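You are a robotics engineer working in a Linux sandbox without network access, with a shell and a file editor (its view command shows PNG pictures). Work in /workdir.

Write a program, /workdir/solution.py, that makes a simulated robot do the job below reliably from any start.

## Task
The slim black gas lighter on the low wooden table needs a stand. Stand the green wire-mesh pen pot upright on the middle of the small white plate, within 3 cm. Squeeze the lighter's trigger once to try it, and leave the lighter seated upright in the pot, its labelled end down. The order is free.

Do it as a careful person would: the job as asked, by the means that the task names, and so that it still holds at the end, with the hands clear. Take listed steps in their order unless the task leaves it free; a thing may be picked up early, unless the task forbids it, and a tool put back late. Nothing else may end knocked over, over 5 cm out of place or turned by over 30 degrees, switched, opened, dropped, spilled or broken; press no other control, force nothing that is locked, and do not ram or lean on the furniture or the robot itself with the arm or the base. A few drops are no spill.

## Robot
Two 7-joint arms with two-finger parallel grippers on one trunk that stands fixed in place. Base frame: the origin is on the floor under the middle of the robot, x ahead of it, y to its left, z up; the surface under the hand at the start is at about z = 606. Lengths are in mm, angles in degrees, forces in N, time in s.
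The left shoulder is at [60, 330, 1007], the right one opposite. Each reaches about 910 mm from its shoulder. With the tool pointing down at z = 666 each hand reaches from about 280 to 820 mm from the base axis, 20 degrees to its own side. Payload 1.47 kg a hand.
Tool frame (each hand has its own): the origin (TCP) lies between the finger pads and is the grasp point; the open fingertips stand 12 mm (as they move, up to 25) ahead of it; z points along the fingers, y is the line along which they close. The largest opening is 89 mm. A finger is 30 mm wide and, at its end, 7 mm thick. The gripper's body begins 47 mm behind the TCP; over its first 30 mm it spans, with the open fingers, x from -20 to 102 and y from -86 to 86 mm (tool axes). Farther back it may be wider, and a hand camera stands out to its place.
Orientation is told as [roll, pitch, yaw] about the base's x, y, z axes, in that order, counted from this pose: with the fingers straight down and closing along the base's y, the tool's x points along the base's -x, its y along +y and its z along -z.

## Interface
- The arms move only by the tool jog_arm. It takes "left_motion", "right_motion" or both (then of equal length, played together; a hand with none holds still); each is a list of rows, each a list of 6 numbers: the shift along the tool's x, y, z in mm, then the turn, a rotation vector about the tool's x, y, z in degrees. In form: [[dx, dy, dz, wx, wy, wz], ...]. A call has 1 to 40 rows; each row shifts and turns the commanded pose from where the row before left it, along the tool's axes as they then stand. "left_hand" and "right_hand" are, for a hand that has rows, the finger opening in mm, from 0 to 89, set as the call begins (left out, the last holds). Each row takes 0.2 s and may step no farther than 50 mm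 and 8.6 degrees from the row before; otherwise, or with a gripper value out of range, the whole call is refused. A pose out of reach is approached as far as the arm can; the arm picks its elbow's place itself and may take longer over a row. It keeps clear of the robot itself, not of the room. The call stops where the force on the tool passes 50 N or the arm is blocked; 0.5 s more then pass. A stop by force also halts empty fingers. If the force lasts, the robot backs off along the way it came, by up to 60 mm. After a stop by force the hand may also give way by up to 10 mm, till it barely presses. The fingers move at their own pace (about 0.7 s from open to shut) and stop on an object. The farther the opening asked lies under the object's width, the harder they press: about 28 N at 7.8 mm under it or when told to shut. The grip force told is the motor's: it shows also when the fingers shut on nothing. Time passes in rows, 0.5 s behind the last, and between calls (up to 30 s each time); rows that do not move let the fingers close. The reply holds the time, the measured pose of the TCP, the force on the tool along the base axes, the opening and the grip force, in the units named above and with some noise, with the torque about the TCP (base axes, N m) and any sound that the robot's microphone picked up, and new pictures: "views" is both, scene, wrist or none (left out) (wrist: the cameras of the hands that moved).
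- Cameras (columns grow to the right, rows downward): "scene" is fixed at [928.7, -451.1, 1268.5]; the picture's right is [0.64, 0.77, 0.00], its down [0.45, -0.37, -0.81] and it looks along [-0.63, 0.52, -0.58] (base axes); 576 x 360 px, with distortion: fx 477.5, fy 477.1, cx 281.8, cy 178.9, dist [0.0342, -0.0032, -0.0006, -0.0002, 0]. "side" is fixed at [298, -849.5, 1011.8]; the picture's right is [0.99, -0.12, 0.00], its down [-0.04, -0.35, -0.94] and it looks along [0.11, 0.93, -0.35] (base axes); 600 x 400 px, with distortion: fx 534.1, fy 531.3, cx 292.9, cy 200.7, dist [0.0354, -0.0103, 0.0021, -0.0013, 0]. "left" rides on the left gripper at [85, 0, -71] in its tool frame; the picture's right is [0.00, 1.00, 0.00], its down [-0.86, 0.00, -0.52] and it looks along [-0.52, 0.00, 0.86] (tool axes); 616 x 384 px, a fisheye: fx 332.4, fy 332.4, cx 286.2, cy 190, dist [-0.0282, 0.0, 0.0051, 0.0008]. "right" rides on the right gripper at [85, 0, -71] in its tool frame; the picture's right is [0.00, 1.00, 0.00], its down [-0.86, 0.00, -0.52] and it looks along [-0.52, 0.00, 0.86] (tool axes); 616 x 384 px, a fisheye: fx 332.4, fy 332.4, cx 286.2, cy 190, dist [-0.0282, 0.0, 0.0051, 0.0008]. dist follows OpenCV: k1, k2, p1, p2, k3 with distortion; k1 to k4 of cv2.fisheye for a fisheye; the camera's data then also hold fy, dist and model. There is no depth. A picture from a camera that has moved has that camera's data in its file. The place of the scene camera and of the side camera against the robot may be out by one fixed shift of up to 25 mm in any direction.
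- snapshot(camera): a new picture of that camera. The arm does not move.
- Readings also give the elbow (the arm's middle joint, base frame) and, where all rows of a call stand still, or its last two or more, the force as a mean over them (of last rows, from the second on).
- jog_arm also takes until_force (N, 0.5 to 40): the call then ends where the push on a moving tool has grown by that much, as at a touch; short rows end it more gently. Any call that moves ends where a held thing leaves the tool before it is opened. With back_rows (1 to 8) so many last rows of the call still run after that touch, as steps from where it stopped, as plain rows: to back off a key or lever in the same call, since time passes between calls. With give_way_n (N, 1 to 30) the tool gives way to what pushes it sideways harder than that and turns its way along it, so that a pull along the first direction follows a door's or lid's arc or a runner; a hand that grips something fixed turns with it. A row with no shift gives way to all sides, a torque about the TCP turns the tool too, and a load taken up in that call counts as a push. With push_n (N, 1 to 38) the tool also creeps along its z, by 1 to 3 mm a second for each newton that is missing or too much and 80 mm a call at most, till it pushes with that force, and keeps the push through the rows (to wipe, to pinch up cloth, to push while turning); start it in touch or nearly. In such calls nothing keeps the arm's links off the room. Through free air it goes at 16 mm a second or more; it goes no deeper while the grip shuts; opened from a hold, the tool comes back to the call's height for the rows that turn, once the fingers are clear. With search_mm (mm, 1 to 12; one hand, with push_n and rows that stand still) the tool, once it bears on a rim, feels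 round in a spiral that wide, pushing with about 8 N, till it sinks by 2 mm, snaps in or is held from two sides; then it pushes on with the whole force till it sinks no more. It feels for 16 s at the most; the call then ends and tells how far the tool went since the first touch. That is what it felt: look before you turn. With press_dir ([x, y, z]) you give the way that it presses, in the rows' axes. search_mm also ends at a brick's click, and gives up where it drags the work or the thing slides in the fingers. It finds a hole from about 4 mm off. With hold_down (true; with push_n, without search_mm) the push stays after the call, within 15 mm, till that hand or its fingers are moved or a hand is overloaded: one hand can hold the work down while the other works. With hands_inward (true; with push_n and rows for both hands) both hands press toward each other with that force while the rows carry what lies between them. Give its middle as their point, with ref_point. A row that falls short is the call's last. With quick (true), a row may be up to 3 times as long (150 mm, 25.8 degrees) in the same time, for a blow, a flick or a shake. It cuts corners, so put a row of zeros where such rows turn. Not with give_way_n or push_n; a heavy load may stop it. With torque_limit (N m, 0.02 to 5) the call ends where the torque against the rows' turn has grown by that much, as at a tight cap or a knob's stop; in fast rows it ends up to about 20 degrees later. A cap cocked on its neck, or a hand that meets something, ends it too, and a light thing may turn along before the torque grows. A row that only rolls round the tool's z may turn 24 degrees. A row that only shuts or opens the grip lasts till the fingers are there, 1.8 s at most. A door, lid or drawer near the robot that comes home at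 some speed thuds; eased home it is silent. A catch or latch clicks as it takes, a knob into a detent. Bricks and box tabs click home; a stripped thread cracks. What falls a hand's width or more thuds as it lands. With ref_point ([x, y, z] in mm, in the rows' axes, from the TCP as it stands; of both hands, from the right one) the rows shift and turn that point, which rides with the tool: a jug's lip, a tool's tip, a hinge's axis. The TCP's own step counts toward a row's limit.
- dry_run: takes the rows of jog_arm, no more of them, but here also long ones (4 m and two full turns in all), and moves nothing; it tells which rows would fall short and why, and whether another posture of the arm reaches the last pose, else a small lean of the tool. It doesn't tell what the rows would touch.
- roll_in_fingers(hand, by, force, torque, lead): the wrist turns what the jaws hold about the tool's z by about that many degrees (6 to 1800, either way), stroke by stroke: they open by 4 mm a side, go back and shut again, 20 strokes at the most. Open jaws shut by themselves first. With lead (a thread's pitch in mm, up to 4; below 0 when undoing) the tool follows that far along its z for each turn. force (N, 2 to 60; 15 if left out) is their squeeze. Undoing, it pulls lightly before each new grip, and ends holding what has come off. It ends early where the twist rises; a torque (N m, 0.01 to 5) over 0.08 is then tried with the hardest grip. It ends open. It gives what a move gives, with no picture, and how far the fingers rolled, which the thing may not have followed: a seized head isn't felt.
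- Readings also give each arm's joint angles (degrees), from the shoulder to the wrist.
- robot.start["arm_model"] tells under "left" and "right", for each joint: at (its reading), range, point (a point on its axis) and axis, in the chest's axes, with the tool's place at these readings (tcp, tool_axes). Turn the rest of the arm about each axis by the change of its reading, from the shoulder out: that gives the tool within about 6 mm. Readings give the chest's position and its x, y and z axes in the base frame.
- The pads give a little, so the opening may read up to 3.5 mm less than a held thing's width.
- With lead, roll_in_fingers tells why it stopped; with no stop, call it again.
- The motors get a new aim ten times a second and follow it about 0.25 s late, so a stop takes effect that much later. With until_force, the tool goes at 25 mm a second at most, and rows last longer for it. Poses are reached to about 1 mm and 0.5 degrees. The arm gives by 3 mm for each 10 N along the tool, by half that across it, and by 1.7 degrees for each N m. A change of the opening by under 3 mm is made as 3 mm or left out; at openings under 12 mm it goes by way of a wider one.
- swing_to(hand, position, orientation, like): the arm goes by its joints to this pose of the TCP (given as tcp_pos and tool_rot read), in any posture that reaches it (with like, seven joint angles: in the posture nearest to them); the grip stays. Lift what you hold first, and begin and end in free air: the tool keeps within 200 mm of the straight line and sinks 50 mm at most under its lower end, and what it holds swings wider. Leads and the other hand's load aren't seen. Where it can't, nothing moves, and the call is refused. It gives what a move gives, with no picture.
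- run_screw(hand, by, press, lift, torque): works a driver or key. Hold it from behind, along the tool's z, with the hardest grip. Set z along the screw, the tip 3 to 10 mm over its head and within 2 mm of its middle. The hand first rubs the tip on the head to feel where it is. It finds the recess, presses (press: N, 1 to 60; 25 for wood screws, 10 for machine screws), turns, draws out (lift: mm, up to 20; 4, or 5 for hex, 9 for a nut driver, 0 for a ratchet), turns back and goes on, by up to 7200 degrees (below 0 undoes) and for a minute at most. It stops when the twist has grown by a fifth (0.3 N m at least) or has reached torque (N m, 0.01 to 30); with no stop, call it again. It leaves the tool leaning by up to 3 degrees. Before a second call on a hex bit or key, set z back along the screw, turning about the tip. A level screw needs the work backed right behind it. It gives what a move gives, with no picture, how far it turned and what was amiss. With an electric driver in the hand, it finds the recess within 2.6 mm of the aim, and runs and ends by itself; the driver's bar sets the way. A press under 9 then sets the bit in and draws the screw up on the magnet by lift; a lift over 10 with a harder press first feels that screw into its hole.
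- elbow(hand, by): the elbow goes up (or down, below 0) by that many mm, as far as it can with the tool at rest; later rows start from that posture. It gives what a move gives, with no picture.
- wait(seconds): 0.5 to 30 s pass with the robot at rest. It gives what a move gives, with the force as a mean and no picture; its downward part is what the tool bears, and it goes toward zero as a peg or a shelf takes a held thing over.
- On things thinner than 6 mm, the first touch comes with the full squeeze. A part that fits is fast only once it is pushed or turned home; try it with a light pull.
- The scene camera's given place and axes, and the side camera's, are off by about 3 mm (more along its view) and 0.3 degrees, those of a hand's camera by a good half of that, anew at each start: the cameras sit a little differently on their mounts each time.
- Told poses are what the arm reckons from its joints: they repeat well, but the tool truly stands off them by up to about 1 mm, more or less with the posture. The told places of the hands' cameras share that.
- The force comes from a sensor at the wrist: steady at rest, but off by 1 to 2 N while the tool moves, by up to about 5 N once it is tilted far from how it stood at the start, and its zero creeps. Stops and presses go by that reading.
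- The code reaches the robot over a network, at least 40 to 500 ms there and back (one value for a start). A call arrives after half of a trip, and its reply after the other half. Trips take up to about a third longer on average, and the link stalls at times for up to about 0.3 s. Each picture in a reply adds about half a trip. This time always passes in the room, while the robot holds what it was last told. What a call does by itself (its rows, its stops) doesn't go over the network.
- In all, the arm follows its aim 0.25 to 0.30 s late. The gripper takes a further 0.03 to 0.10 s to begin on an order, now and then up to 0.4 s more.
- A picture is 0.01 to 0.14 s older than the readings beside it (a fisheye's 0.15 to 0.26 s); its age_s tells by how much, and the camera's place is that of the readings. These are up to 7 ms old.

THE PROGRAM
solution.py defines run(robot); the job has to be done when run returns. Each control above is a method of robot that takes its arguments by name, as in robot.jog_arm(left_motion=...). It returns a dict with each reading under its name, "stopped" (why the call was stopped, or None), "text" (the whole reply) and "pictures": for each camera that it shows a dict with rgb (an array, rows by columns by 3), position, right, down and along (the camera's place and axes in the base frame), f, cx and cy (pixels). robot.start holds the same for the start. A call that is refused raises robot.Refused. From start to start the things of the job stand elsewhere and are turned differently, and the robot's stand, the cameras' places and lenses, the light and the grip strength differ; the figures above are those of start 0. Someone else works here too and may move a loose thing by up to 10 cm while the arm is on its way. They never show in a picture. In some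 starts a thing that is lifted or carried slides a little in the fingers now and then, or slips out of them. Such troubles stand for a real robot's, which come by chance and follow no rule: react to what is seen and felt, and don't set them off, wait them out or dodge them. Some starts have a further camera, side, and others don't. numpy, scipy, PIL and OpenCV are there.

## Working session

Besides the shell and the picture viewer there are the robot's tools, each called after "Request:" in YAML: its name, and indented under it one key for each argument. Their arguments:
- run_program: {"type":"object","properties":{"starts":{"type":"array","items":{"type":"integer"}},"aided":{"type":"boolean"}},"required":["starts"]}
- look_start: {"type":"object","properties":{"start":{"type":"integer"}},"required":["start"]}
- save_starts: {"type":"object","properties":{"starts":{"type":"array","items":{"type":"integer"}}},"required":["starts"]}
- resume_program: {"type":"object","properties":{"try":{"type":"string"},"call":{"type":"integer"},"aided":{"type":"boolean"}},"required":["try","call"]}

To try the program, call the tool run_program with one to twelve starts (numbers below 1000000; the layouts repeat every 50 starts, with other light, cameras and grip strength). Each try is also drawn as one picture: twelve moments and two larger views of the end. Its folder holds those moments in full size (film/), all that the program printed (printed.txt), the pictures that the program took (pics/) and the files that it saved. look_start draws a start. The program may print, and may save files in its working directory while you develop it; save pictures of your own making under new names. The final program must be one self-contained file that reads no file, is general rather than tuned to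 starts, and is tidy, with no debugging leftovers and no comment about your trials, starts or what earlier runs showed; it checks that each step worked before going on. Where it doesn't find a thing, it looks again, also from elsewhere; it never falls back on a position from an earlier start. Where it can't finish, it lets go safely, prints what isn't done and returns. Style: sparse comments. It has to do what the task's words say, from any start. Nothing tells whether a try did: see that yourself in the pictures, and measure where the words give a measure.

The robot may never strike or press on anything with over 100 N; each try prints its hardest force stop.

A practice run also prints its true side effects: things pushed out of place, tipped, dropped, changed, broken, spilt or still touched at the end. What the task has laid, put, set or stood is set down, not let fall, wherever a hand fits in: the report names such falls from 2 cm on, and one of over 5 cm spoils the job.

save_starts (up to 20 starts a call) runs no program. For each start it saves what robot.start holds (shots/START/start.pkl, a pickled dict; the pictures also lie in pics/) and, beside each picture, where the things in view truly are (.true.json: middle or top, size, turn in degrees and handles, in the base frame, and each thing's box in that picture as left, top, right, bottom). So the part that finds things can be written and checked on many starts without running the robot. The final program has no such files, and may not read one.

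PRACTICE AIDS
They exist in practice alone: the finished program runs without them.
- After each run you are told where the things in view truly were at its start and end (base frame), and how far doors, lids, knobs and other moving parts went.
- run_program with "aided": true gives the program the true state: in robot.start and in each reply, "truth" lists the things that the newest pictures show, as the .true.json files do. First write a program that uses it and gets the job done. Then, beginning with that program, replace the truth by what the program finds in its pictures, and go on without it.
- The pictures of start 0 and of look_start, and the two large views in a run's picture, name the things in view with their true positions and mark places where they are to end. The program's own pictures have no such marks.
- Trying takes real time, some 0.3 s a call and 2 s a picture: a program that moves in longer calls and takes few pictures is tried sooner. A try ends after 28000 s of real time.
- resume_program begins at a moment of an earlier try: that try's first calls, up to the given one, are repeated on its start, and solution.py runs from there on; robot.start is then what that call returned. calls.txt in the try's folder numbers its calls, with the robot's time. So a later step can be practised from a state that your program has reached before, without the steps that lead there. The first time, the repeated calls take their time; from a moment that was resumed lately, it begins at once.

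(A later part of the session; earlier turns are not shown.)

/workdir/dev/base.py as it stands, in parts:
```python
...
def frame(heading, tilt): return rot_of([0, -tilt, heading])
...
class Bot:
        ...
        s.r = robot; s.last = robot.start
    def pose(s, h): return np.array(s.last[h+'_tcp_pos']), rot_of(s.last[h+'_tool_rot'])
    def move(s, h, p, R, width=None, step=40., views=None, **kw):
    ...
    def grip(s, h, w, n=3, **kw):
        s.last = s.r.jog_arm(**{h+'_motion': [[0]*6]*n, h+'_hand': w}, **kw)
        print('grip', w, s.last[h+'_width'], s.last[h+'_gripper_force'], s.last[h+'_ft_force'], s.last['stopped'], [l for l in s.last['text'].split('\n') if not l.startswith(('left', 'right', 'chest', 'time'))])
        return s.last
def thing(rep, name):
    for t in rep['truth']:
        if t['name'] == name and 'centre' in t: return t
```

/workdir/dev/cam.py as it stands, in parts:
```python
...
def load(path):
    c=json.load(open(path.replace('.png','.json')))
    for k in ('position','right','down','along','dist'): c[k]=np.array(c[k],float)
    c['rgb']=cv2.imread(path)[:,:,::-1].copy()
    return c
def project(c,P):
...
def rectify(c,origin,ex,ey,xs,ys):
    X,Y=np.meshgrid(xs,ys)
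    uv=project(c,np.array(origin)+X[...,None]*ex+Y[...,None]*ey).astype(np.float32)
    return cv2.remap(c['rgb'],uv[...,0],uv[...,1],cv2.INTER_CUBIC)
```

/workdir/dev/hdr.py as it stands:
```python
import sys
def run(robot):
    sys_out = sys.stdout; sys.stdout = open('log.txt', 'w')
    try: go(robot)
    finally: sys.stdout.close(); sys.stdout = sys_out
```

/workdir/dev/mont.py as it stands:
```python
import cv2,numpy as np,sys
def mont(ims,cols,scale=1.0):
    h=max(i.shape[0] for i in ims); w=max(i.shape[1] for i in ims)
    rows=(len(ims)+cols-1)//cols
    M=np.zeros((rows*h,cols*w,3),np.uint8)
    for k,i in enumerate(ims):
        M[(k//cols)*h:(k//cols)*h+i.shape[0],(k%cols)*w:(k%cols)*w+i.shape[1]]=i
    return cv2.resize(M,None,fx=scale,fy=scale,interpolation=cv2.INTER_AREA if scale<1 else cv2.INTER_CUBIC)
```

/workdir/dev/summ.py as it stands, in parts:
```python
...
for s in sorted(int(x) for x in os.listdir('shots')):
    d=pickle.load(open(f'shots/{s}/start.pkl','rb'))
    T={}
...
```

```bash
cd /workdir; cat > dev/e4.py <<'E'
def go(robot):
    b = Bot(robot)
    def tr(n):
        t = thing(b.last, n); print('   TRUE', n, t and {k: t[k] for k in ('centre', 'yaw', 'tilt', 'now') if k in t}); return t
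    t = thing(robot.start, 'gas lighter'); yaw = t['yaw']
    yh = np.array([-np.sin(np.radians(yaw)), np.cos(np.radians(yaw)), 0])
    L = np.array(t['centre']) - 2*yh
    P = np.array(tr('pen pot')['centre']); D = np.array(thing(robot.start, 'small plate')['centre'])
    R = frame(0, 0)
    b.move('right', [P[0], P[1]-39, 694], R, views='wrist')
    b.grip('right', 0, views='wrist'); tr('pen pot')
    b.move('right', [P[0], P[1]-39, 730], R, views='wrist'); tr('pen pot')
    b.move('right', [D[0], D[1]-39, 730], R, views='both'); tr('pen pot')
    b.move('right', [D[0], D[1]-39, 690], R, until_force=3, views='wrist'); tr('pen pot')
    b.grip('right', 30, views='wrist'); tr('pen pot')
    b.move('right', [D[0], D[1]-39, 800], R, views='wrist'); tr('pen pot'); tr('small plate')
    b.move('right', [500, -150, 900], frame(90, 59), 89)
    for hd, w in ((0, 89), (-90, 89), (-90, 50), (-90, 20)):
        b.move('left', [500, 120, 880], frame(hd, 0), w)
        b.grip('left', w, 4)
        robot.snapshot(camera='right')
        if w == 89: robot.snapshot(camera='side')
    b.move('right', [450, -200, 850], frame(45, 45), 89)
    hd = (yaw+180) % 180-90
    R = frame(hd, 0)
    b.move('left', [L[0], L[1], 900], R, 55, views='wrist')
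    b.move('left', [L[0], L[1], 860], R, 55, views='wrist')
    b.move('left', [L[0], L[1], 800], R, views='wrist')
    b.grip('left', 0, views='wrist'); tr('gas lighter')
    b.move('left', [L[0], L[1], 925], R, views='wrist'); tr('gas lighter')
    R = frame(-45, 0)
    b.move('left', [D[0], D[1], 925], R, views='wrist'); tr('gas lighter')
    robot.snapshot(camera='right')
    b.move('left', [D[0], D[1], 825], R)
    b.move('left', [D[0], D[1], 800], R, until_force=3, views='wrist'); tr('gas lighter'); tr('pen pot')
    b.grip('left', 55, views='wrist'); tr('gas lighter')
    b.move('left', [D[0], D[1], 900], R, views='wrist'); tr('gas lighter')
    b.move('left', [450, 230, 950], frame(0, 0))
    t = tr('gas lighter')
    T = np.array([D[0], D[1], t['centre'][2]+17+4]); R = frame(45, 52)
    t = tr('gas lighter trigger'); T[:2] = np.array(t['centre'][:2])+18*np.array(t['axis'][:2])
    b.move('right', T-R[:, 2]*90, R, 75, views='wrist')
    b.move('right', T-R[:, 2]*5, R, views='wrist')
    for w0, w1 in ((75, 0), (55, 0), (55, 36), (75, 36), (52, 0), (89, 0)):
        b.grip('right', w0)
        b.grip('right', w1, 6, views='wrist'); tr('gas lighter trigger'); tr('gas lighter')
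        b.grip('right', 75, views='wrist'); tr('gas lighter')
    b.move('right', T-R[:, 2]*120, R, views='both'); tr('gas lighter')
E
cat dev/base.py dev/hdr.py dev/e4.py > solution.py
```

```text
(no output)
```

Request:
resume_program:
  try: "005_start2"
  call: 3
  aided: true

```text
start 2: the program ran to its end; ended at 104 s after 56 calls; force stops 0; side effects: none; picture: runs/006_start2/film.png
truly, at the start (base frame, mm): pen pot middle [494.0, -235.0, 655.0], turned 68.0 degrees; small plate middle [520.0, 14.0, 616.0], turned -67.0 degrees; gas lighter middle [581.0, 242.0, 714.0], turned -57.0 degrees; gas lighter trigger middle [559.0, 228.0, 731.0], slid to -0.0 (shut 0.0, open 2.0); pen pot top [494.0, -235.0, 610.0], turned 68.0 degrees; rice cooker menu key middle [663.0, -240.0, 756.0], slid to -0.0 (shut 0.0, open 2.0); rice cooker stop key middle [704.0, -179.0, 768.0], slid to -0.0 (shut 0.0, open 2.0); rice cooker cook key middle [704.0, -301.0, 768.0], slid to -0.0 (shut 0.0, open 2.0); rice cooker lid release button middle [784.0, -240.0, 790.0], slid to -0.0 (shut 0.0, open 2.0); water pitcher lid middle [450.0, -500.0, 832.0], turned to -0.0 degrees (shut 0.0, open 100.0); paper rice sack middle [818.0, 225.0, 815.0], turned -12.0 degrees; large measuring beaker middle [672.0, 440.0, 1108.0], turned 0.0 degrees; rice cooker middle [815.0, -240.0, 693.0], turned -90.0 degrees; rice bin lid middle [808.0, 438.0, 999.0], turned 0.0 degrees; water pitcher middle [477.0, -500.0, 719.0], turned 0.0 degrees; brown rice bag middle [715.0, 438.0, 719.0], turned 0.0 degrees
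truly, at the end (base frame, mm): pen pot middle [433.0, -172.0, 655.0], turned 57.0 degrees; small plate middle [520.0, 14.0, 616.0], turned -67.0 degrees; gas lighter middle [581.0, 242.0, 714.0], turned -57.0 degrees; gas lighter trigger middle [559.0, 228.0, 731.0], slid to -0.0 (shut 0.0, open 2.0); pen pot top [433.0, -172.0, 610.0], turned 57.0 degrees; paper rice sack middle [818.0, 225.0, 815.0], turned -12.0 degrees; brown rice bag middle [715.0, 438.0, 719.0], turned 0.0 degrees; kettle lid middle [850.0, 15.0, 797.0], turned 0.0 degrees; rice cooker stop key middle [704.0, -179.0, 768.0], slid to -0.0 (shut 0.0, open 2.0); rice storage bin middle [808.0, 438.0, 798.0], turned 0.0 degrees; steel kettle middle [869.0, 10.0, 723.0], turned 165.0 degrees; large measuring beaker middle [672.0, 440.0, 1108.0], turned 0.0 degrees; rice cooker menu key middle [663.0, -240.0, 756.0], slid to -0.0 (shut 0.0, open 2.0); rice bin lid middle [808.0, 438.0, 999.0], turned 0.0 degrees
truly, parts that move: gas lighter trigger slides from 0 (shut) to 2 (open) mm: -0 at the start, -0 to -0 on the way, -0 at the end; rice cooker menu key slides from 0 (shut) to 2 (open) mm: -0 at the start, -0 to -0 on the way, -0 at the end; rice cooker stop key slides from 0 (shut) to 2 (open) mm: -0 at the start, -0 to -0 on the way, -0 at the end; rice cooker cook key slides from 0 (shut) to 2 (open) mm: -0 at the start, -0 to -0 on the way, -0 at the end; rice cooker lid release button slides from 0 (shut) to 2 (open) mm: -0 at the start, -0 to -0 on the way, -0 at the end; water pitcher lid turns from 0 (shut) to 100 (open) degrees: -0 at the start, -0 to -0 on the way, -0 at the end; rice cooker lid turns from 0 (shut) to 85 (open) degrees: 1.1 at the start, 1.1 to 1.1 on the way, 1.1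 at the end
```

```bash
cd /workdir; sed -e 's/ J \[[^]]*\] E \[[^]]*\]//' runs/006_start2/log.txt | cut -c1-200 | head -40
```

```text
   TRUE pen pot {'centre': [449.0, -177.0, 655.0], 'yaw': 68.0, 'tilt': 0}
right to [ 449. -216.  694.] err [1.9 0.4 2.3] 0.6 None F [0.7, 0.1, 5.4] w 44.5 1.1
grip 0 35.6 13.7 [-0.1, -0.1, 0.5] stopped in row 1 (right hand): the held thing left the tool; the commanded pose is now the measured one ['stopped in row 1 (right hand): the held thing left the tool
   TRUE pen pot {'centre': [433.0, -172.0, 655.0], 'yaw': 57.0, 'tilt': 0}
right to [ 449. -216.  730.] err [-0.2 -0.3  0.1] 0.1 None F [0.7, -0.2, 0.4] w 35.6 13.4
   TRUE pen pot {'centre': [433.0, -172.0, 655.0], 'yaw': 57.0, 'tilt': 0}
right to [520. -25. 730.] err [ 0.4  0.4 -0.6] 0.1 None F [0.2, -0.1, 0.7] w 35.6 13.2
   TRUE pen pot {'centre': [433.0, -172.0, 655.0], 'yaw': 57.0, 'tilt': 0}
right to [520. -25. 690.] err [0.5 0.  0.5] 0.5 None F [-0.1, -0.2, 0.8] w 35.6 12.8
   TRUE pen pot {'centre': [433.0, -172.0, 655.0], 'yaw': 57.0, 'tilt': 0}
grip 30 29.6 0.0 [-0.1, -0.3, 0.5] None []
   TRUE pen pot {'centre': [433.0, -172.0, 655.0], 'yaw': 57.0, 'tilt': 0}
right to [520. -25. 800.] err [0.4 0.  0.1] 0.1 None F [-0.5, 0.0, 0.2] w 29.6 0.2
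   TRUE pen pot {'centre': [433.0, -172.0, 655.0], 'yaw': 57.0, 'tilt': 0}
   TRUE small plate {'centre': [520.0, 14.0, 616.0], 'yaw': -67.0, 'tilt': 0}
right to [ 500 -150  900] err [  7.9  40.8 -33.5] 34.7 None F [0.0, 0.2, 0.7] w 88.9 0.1
left to [500 120 880] err [-0.1 -0.4 -0.3] 0.1 None F [0.0, -0.1, 0.1] w 88.9 0.1
grip 89 88.9 0.1 [0.0, -0.2, 0.0] None []
left to [500 120 880] err [-0.5 -1.8  1.9] 30.2 stopped in row 10 (left hand): the arm was blocked; the commanded pose is now the measured one F [0.1, -0.9, 0.6] w 88.9 0.1
grip 89 88.9 0.1 [0.3, -0.2, -0.2] None ['the left forearm leant on something, up to 20 N', 'stops so far: 1']
left to [500 120 880] err [ -0.5 -12.9   3.1] 30.1 stopped in row 2 (left hand): the arm was blocked; the commanded pose is now the measured one F [0.3, -0.3, 0.0] w 49.9 0.1
grip 50 49.9 0.1 [0.2, -0.1, -0.2] None ['stops so far: 2']
left to [500 120 880] err [ 0.1 -8.3  1.6] 19.7 None F [-0.2, 0.2, -0.5] w 20.0 0.0
grip 20 20.0 0.0 [-0.2, 0.0, -0.2] None ['stops so far: 2']
right to [ 450 -200  850] err [ 0.1 -0.6  0.5] 0.3 None F [0.8, -1.1, 0.3] w 88.9 0.2
left to [579. 241. 900.] err [-58.8 -98.5 -14.3] 72.0 stopped in row 6 (left hand): the arm was blocked (upper arm on something outside); the commanded pose is now the measured one F [0.1, -0.2, -0.1]
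left to [579. 241. 860.] err [-56.6 -96.5  17.7] 63.8 stopped in row 3 (left hand): the arm was blocked (upper arm on something outside); the commanded pose is now the measured one F [0.2, -0.2, -0.3]
left to [579. 241. 800.] err [-51.9 -92.5  69.9] 57.7 stopped in row 3 (left hand): the arm was blocked; the commanded pose is now the measured one F [0.1, -0.3, -0.2] w 54.9 0.1
grip 0 0.0 22.4 [-0.1, -0.5, -0.1] None ['hardest press of base, trunk or arm so far: 70 N', 'stops so far: 5']
   TRUE gas lighter {'centre': [581.0, 242.0, 714.0], 'yaw': -57.0, 'tilt': 0}
left to [579. 241. 925.] err [-45.8 -82.4 -48.3] 51.3 stopped in row 3 (left hand): the arm was blocked (upper arm on something outside); the commanded pose is now the measured one F [0.3, -0.3, -0.2]
   TRUE gas lighter {'centre': [581.0, 242.0, 714.0], 'yaw': -57.0, 'tilt': 0}
left to [520.  14. 925.] err [ 0.1  1.  -0.4] 0.4 None F [0.1, -0.3, -0.2] w 0.0 22.5
   TRUE gas lighter {'centre': [581.0, 242.0, 714.0], 'yaw': -57.0, 'tilt': 0}
left to [520.  14. 825.] err [-1.7 -1.   0.3] 0.2 None F [0.1, -0.5, 0.0] w 0.0 22.7
left to [520.  14. 800.] err [ 0.4 -0.2  0.3] 0.4 None F [0.0, 0.1, -0.1] w 0.0 21.9
   TRUE gas lighter {'centre': [581.0, 242.0, 714.0], 'yaw': -57.0, 'tilt': 0}
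   TRUE pen pot {'centre': [433.0, -172.0, 655.0], 'yaw': 57.0, 'tilt': 0}
grip 55 55.1 0.2 [0.0, -0.2, -0.1] None ['hardest press of base, trunk or arm so far: 70 N', 'stops so far: 6']
   TRUE gas lighter {'centre': [581.0, 242.0, 714.0], 'yaw': -57.0, 'tilt': 0}
```

```bash
cd /workdir; ls runs/006_start2/pics/*.png | xargs -n1 basename | tr '\n' ' '; grep -n 'left to \[500' runs/006_start2/log.txt | sed -e 's/.* J /J /'; python3 - <<'E'
import sys,glob,pickle,re; sys.path.insert(0,'dev')
from mont import *; from cam import *; from kin import *
d=pickle.load(open('shots/2/start.pkl','rb')); k=Kin(d['arm_model']['left'],np.array(d['chest position']))
qs=[np.radians(eval(re.search(r'J (\[.*?\])',l).group(1))) for l in open('runs/006_start2/log.txt') if l.startswith('left to [500')]
fs=sorted(glob.glob('runs/006_start2/pics/*_right.png'))
fs=[f for f in fs if 13<=int(f.split('/')[-1][:3])<=32]; print(fs)
cv2.imwrite('v/a.png',mont([cv2.imread(f) for f in fs[:4]+sorted(glob.glob('runs/006_start2/pics/*_side.png'))[:2]],3))
E
```

```text
003_right.png 004_right.png 006_right.png 007_right.png 008_right.png 008_scene.png 009_right.png 010_right.png 012_right.png 017_right.png 018_side.png 022_right.png 023_side.png 027_right.png 030_right.png 033_left.png 034_left.png 036_left.png 037_left.png 038_left.png 040_left.png 041_right.png 044_left.png 045_left.png 046_left.png 049_right.png 051_right.png 053_right.png 055_right.png 057_right.png 059_right.png 061_right.png 063_right.png 065_right.png 067_right.png 069_right.png 071_right.png 073_right.png 075_right.png 076_right.png 076_scene.png J [7.8, 9.8, 18.4, 120.7, -4.1, 50.0, -151.4] E [156.0, 300.0, 1286.9] F [0.0, -0.1, 0.1] w 88.9 0.1
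J [-47.1, 52.9, 89.0, 116.3, -56.1, 73.5, -175.9] E [258.2, 465.9, 1183.0] F [0.1, -0.9, 0.6] w 88.9 0.1
J [-44.6, 53.3, 88.6, 115.0, -56.6, 74.4, -174.6] E [264.9, 458.0, 1181.2] F [0.3, -0.3, 0.0] w 49.9 0.1
J [-36.6, 98.4, 113.2, 113.0, -89.0, 114.3, -175.5] E [323.8, 466.1, 984.2] F [-0.2, 0.2, -0.5] w 20.0 0.0
['runs/006_start2/pics/017_right.png', 'runs/006_start2/pics/022_right.png', 'runs/006_start2/pics/027_right.png', 'runs/006_start2/pics/030_right.png']
```

View /workdir/v/a.png

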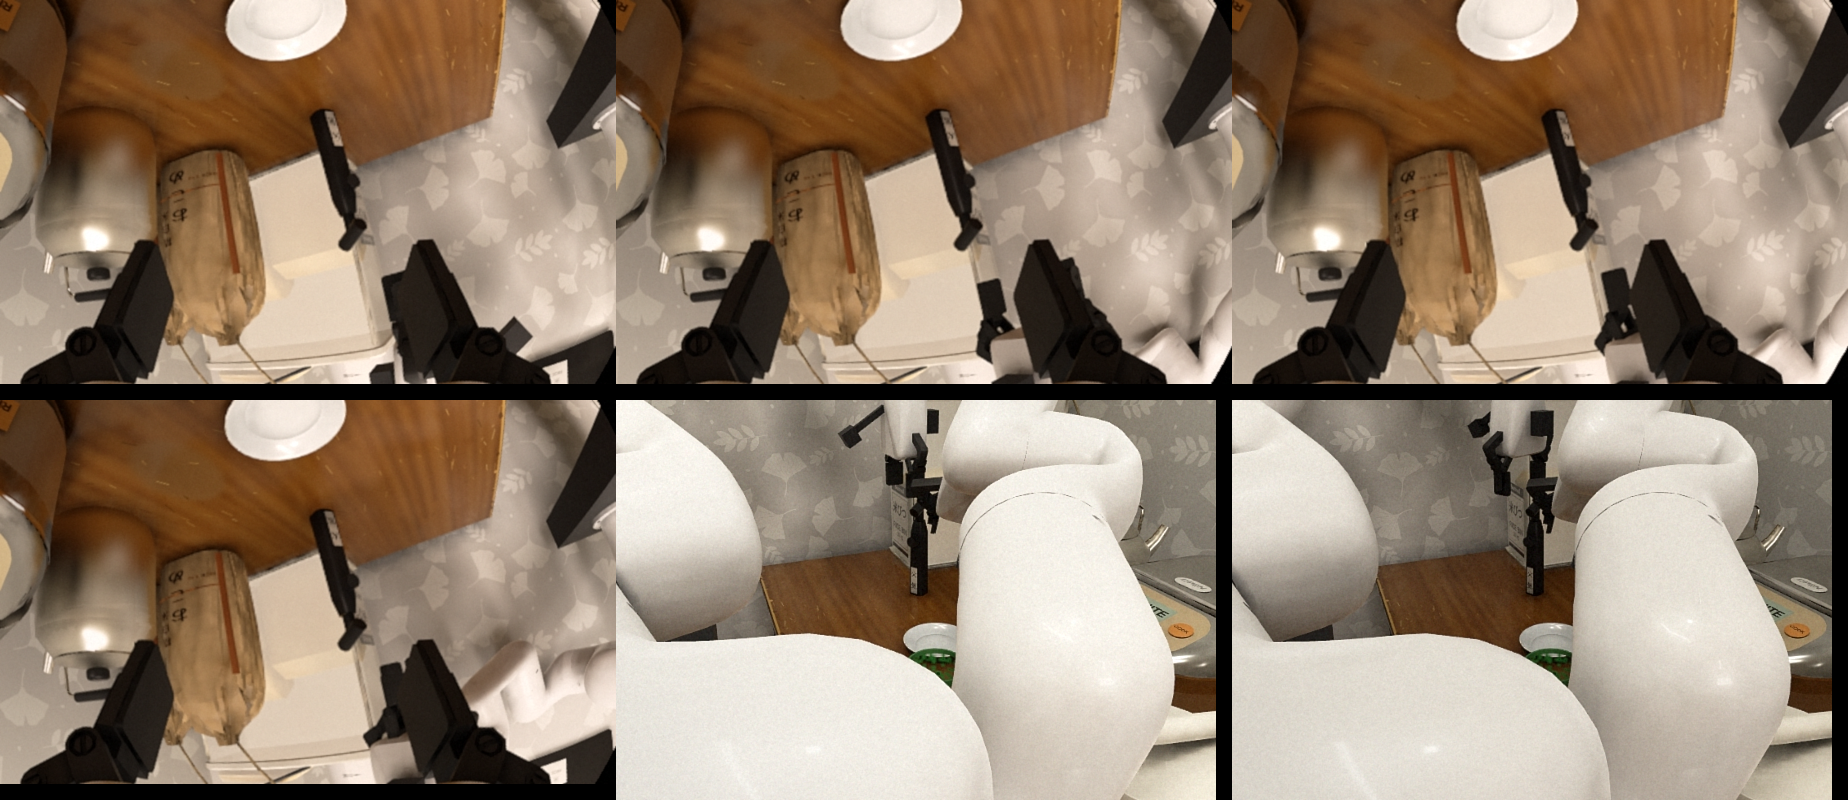

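```bash
cd /workdir; python3 - <<'E'
import sys,glob,pickle,re; sys.path.insert(0,'dev')
from mont import *; from cam import *; from kin import *
cands=[]
for s in range(30):
    d=pickle.load(open(f'shots/{s}/start.pkl','rb'))
    for cn in ('scene','side'):
        c=d['pictures'][cn]
        for h in ('left','right'):
            p=np.array(d[h+'_tcp_pos']); v=p+[0,0,120]-c['position']; D=np.linalg.norm(v); v/=D
            uv=project(c,np.array([p+[0,0,-10],p+[0,0,290]])); H,W=c['rgb'].shape[:2]
            if (uv[:,0]>20).all() and (uv[:,0]<W-20).all() and (uv[:,1]>0).all() and (uv[:,1]<H).all(): cands.append((abs(v[1]),abs(v[0]),s,cn,h,D))
def show(s,cn,h,ax):
    d=pickle.load(open(f'shots/{s}/start.pkl','rb')); c=d['pictures'][cn]; p=np.array(d[h+'_tcp_pos'])
    ex=np.array([-1.,0,0]) if ax==0 else np.array([0,1.,0])
    im=rectify(c,p,ex,np.array([0,0,1.]),np.arange(-110,150,.6),np.arange(330,-30,-.6))[:,:,::-1].copy()
    im=(255*(im/255.)**0.7).astype(np.uint8)
    for z in range(-20,330,20):
        y=int((330-z)/.6); cv2.line(im,(0,y),(500,y),(0,255,255) if z%100==0 else (0,140,0),1); cv2.putText(im,str(z),(0,y-2),0,.4,(0,0,255),1)
    for x in range(-100,150,20):
        cv2.line(im,(int((x+110)/.6),0),(int((x+110)/.6),960),(0,255,255) if x%100==0 else (0,140,0),1)
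    return im
A=sorted(cands,key=lambda t:-t[0])[:5]; B=sorted(cands,key=lambda t:-t[1])[:3]
print(A,B)
cv2.imwrite('v/a.png',mont([show(*a[2:5],0) for a in A]+[show(*a[2:5],1) for a in B],4))
E
```

```text
[(np.float64(0.9846514244446277), np.float64(0.08455008721833837), 25, 'side', 'left', np.float64(1736.2489481638283)), (np.float64(0.9718285403167758), np.float64(0.0057725418548334306), 25, 'side', 'right', np.float64(1420.5180674669364)), (np.float64(0.964611954591655), np.float64(0.13452678461645395), 10, 'side', 'right', np.float64(1456.9589287279173)), (np.float64(0.9609448592821385), np.float64(0.23173791847490438), 10, 'side', 'left', np.float64(1882.7302966702373)), (np.float64(0.9070458991324326), np.float64(0.3713792422964701), 9, 'side', 'left', np.float64(1717.1126637469074))] [(np.float64(0.3109050677448066), np.float64(0.8268898965270663), 19, 'scene', 'right', np.float64(578.3115769202619)), (np.float64(0.3260378748354952), np.float64(0.7493839215749115), 1, 'scene', 'right', np.float64(1351.3767387372034)), (np.float64(0.14163960309416024), np.float64(0.7095469640716977), 11, 'scene', 'right', np.float64(518.9226628313702))]
```

View /workdir/v/a.png

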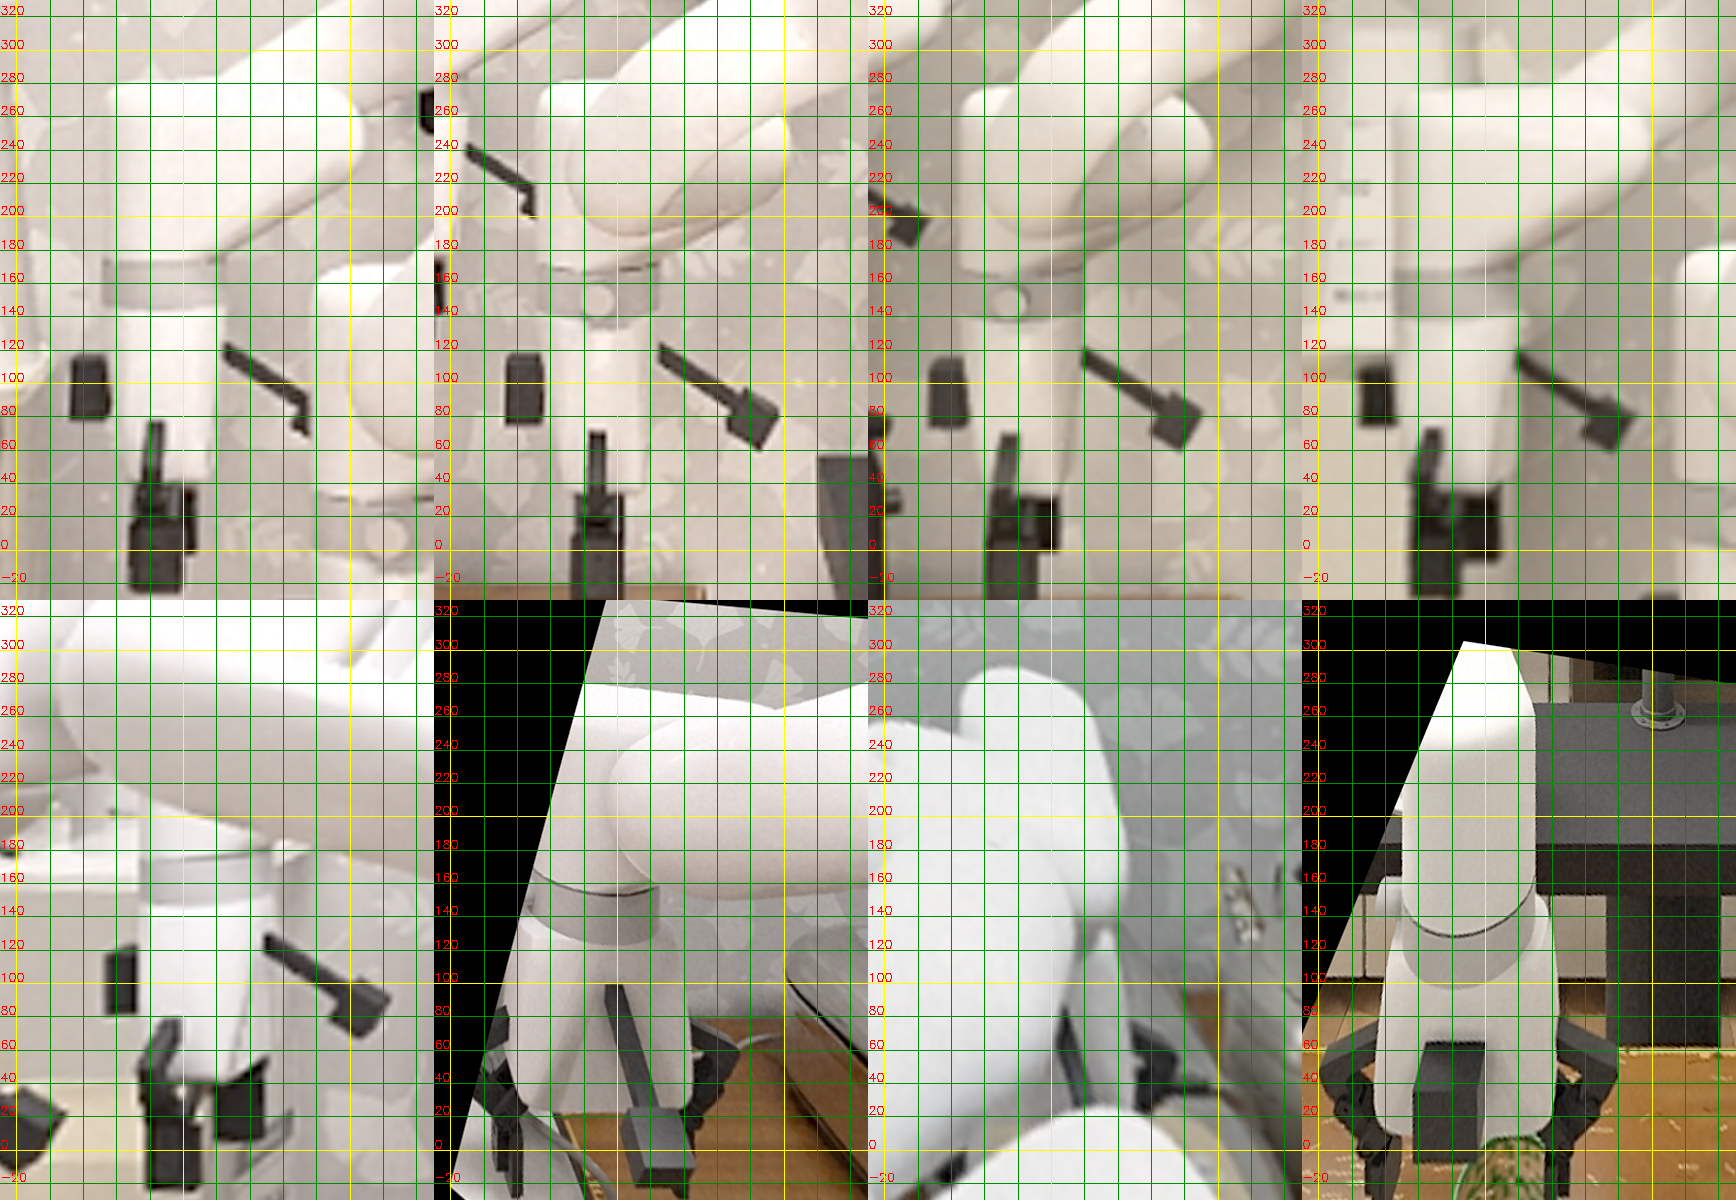

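```bash
cd /workdir; cat > dev/ov.py <<'E'
import sys,glob,pickle,re; sys.path.insert(0,'dev')
from mont import *; from cam import *; from kin import *
def spheres(k,q,side):
    p,R,P,A=k.fk(q); S,U,E,W,F=P[1],P[2],P[3],P[4],P[6]
    a2,a4,a6=A[1]*side,A[3]*side,A[5]*side
    u=(U-S)/np.linalg.norm(U-S); f=A[4]*-side
    out=[(S+a2*45,62),(S-a2*45,62),(S+u*90-a2*45,58),(S+u*170,58),(S+u*240+a4*0,58),(E-a4*30,58),(E+a4*50,58),(E*.75+(W-f*260)*.25+a4*60,55),(W-f*250+a4*25,52),(W-f*190,48),(W-f*125+a6*15,45),(W-f*65+a6*45,45),(W+a6*62,48),(W,45),(p-R[:,2]*250,42),(p-R[:,2]*190,42)]
    return out
ims=[]
for s,cn in [(1,'scene'),(6,'side'),(25,'side'),(10,'side'),(1,'side'),(9,'side')]:
    d=pickle.load(open(f'shots/{s}/start.pkl','rb')); c=d['pictures'][cn]; im=cv2.resize(c['rgb'][:,:,::-1],None,fx=1.5,fy=1.5)
    sp=[]
    for h,sd in (('left',1),('right',-1)):
        k=Kin(d['arm_model'][h],np.array(d['chest position'])); sp+=spheres(k,k.at,sd)
    for p,r in sp:
        uv=project(c,p)*1.5; z=(p-c['position'])@c['along']
        cv2.circle(im,tuple(uv.astype(int)),int(1.5*r*c['f']/z),(0,0,255),1,cv2.LINE_AA)
    for a,b in [((170,-440,740),(170,440,740)),((170,-440,740),(-100,-440,740)),((0,0,740),(0,0,1500)),((60,330,740),(60,330,1007)),((60,-330,740),(60,-330,1007)),((270,540,606),(600,540,606)),((270,540,606),(270,-600,606))]:
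        uv=project(c,np.linspace(a,b,10))*1.5; cv2.polylines(im,[uv.astype(np.int32)],False,(0,255,0),1)
    ims.append(im)
cv2.imwrite('v/a.png',mont(ims,2))
E
python3 dev/ov.py
```

```text
(no output)
```

View /workdir/v/a.png

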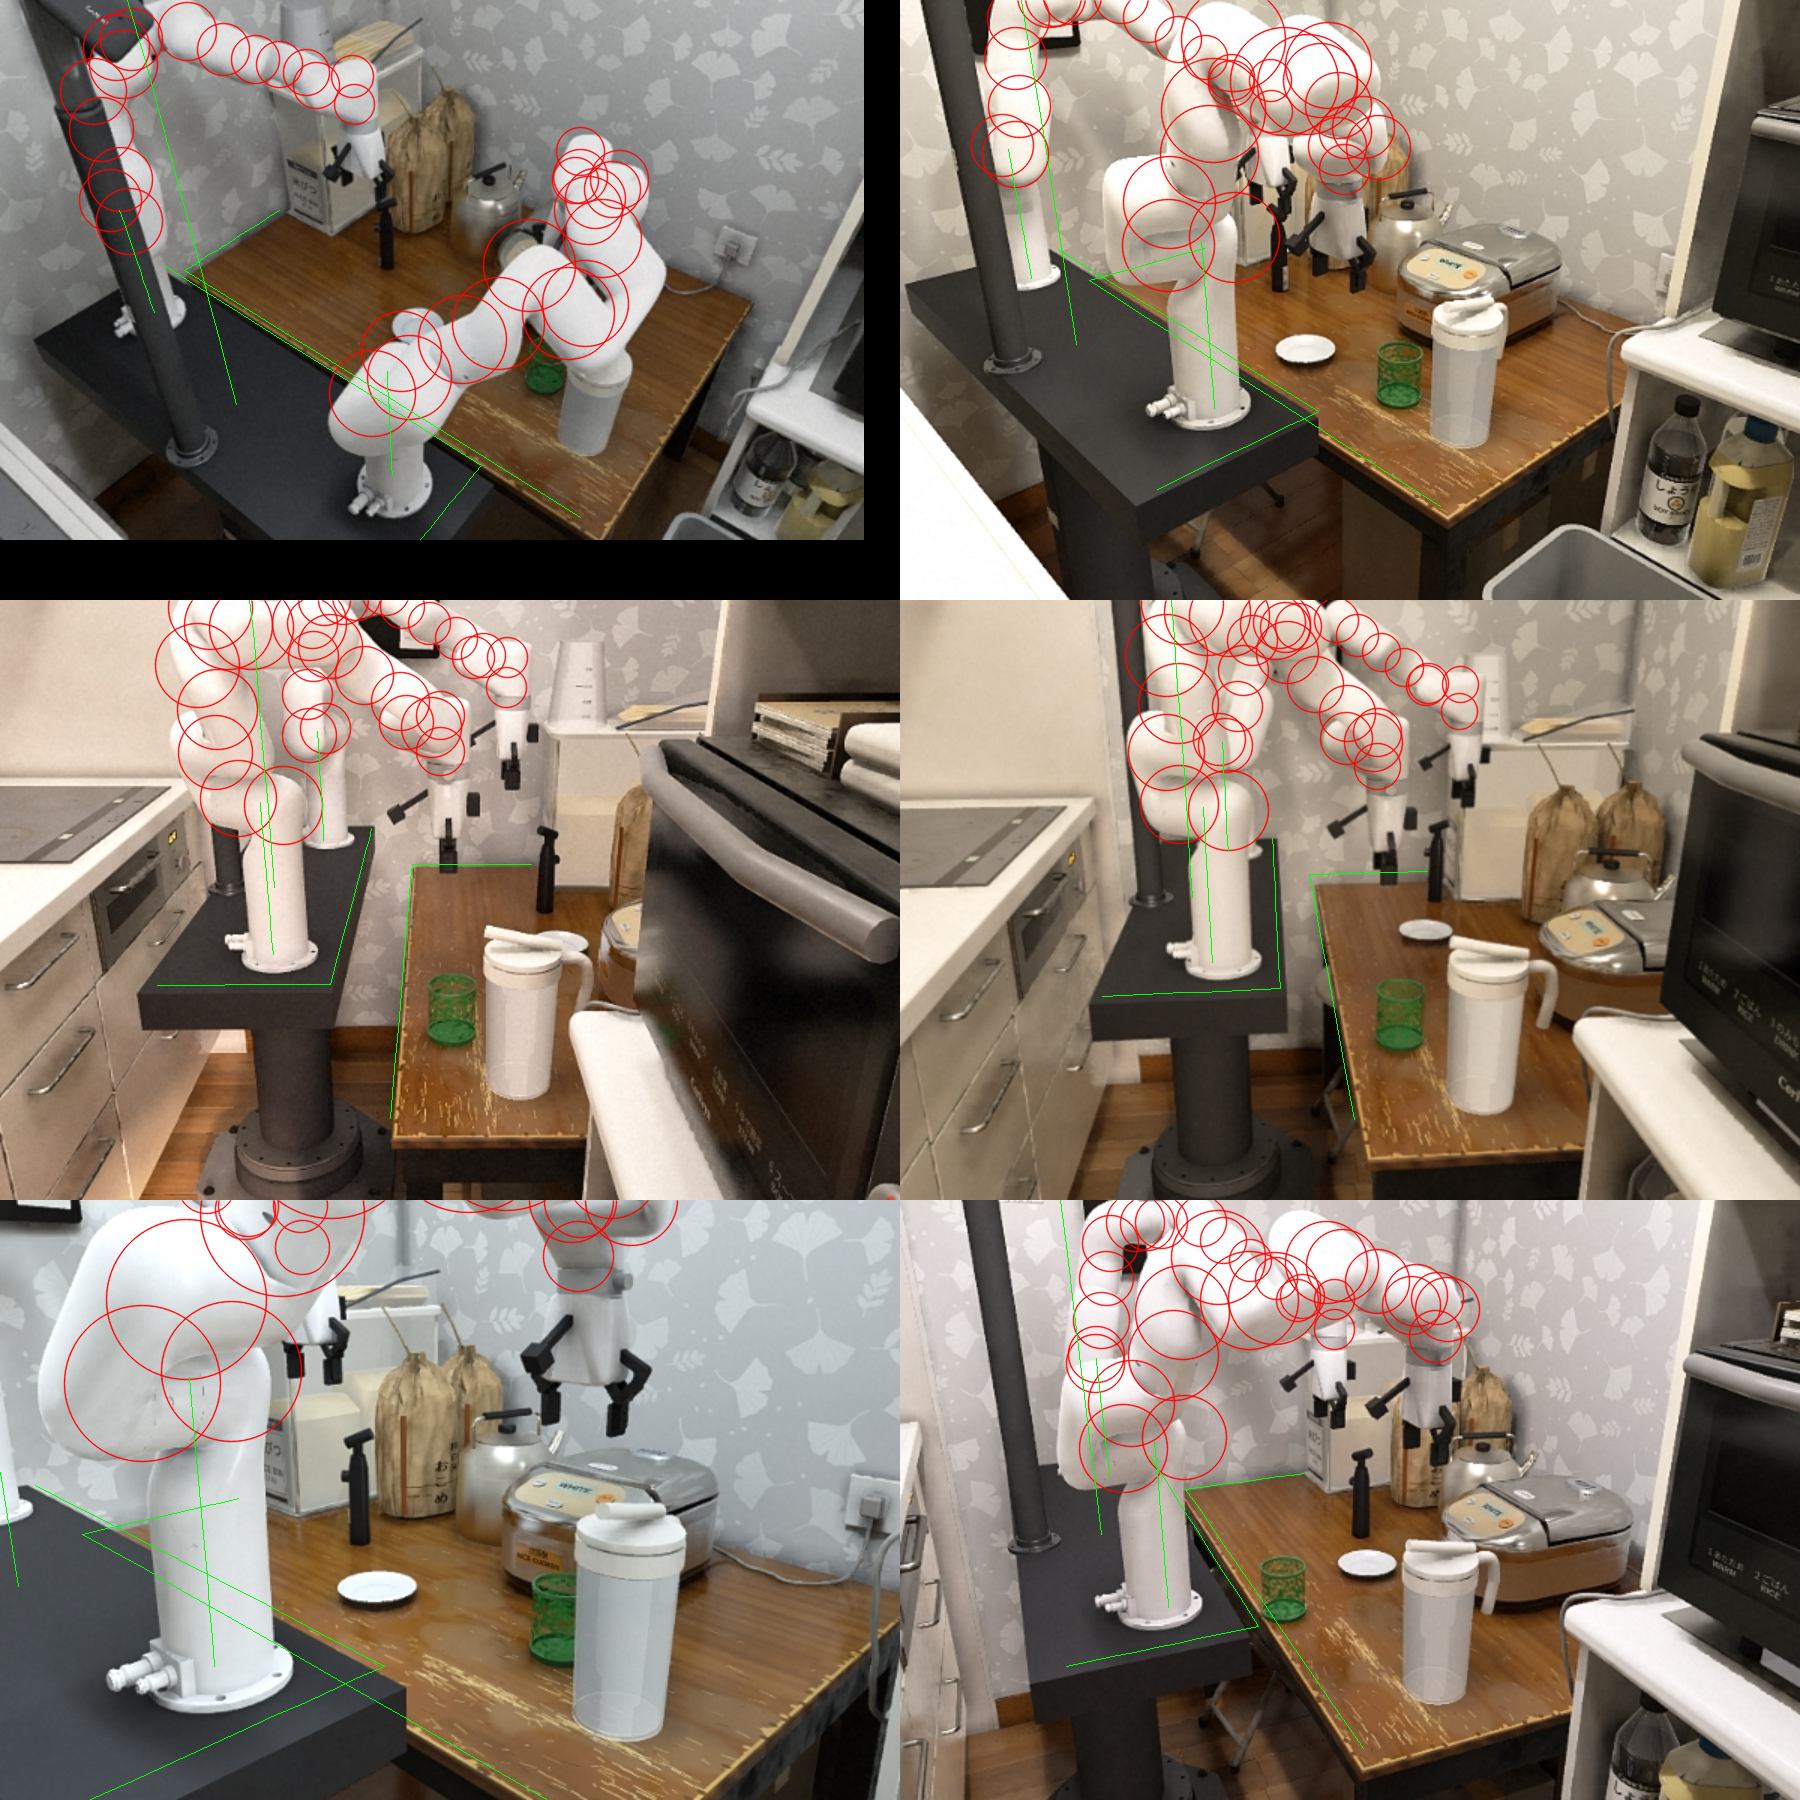

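```bash
cd /workdir; cat > dev/t1.py <<'E'
import sys,glob,pickle,re; sys.path.insert(0,'dev')
from mont import *; from cam import *
ims=[]
for s in [3,10,24,28]:
    d=pickle.load(open(f'shots/{s}/start.pkl','rb'))
    for cn in ('left','right'):
        c=d['pictures'][cn]; rgb=cv2.GaussianBlur(c['rgb'].astype(np.float32),(0,0),1.0)+4
        lr=np.log(rgb[...,0]/rgb[...,1]); lb=np.log(rgb[...,1]/rgb[...,2])
        ims.append(c['rgb'][:,:,::-1])
        ims.append(cv2.applyColorMap(np.clip(lr*300,0,255).astype(np.uint8),cv2.COLORMAP_TURBO))
cv2.imwrite('v/a.png',mont(ims,4,0.75))
E
python3 dev/t1.py
```

```text
(no output)
```

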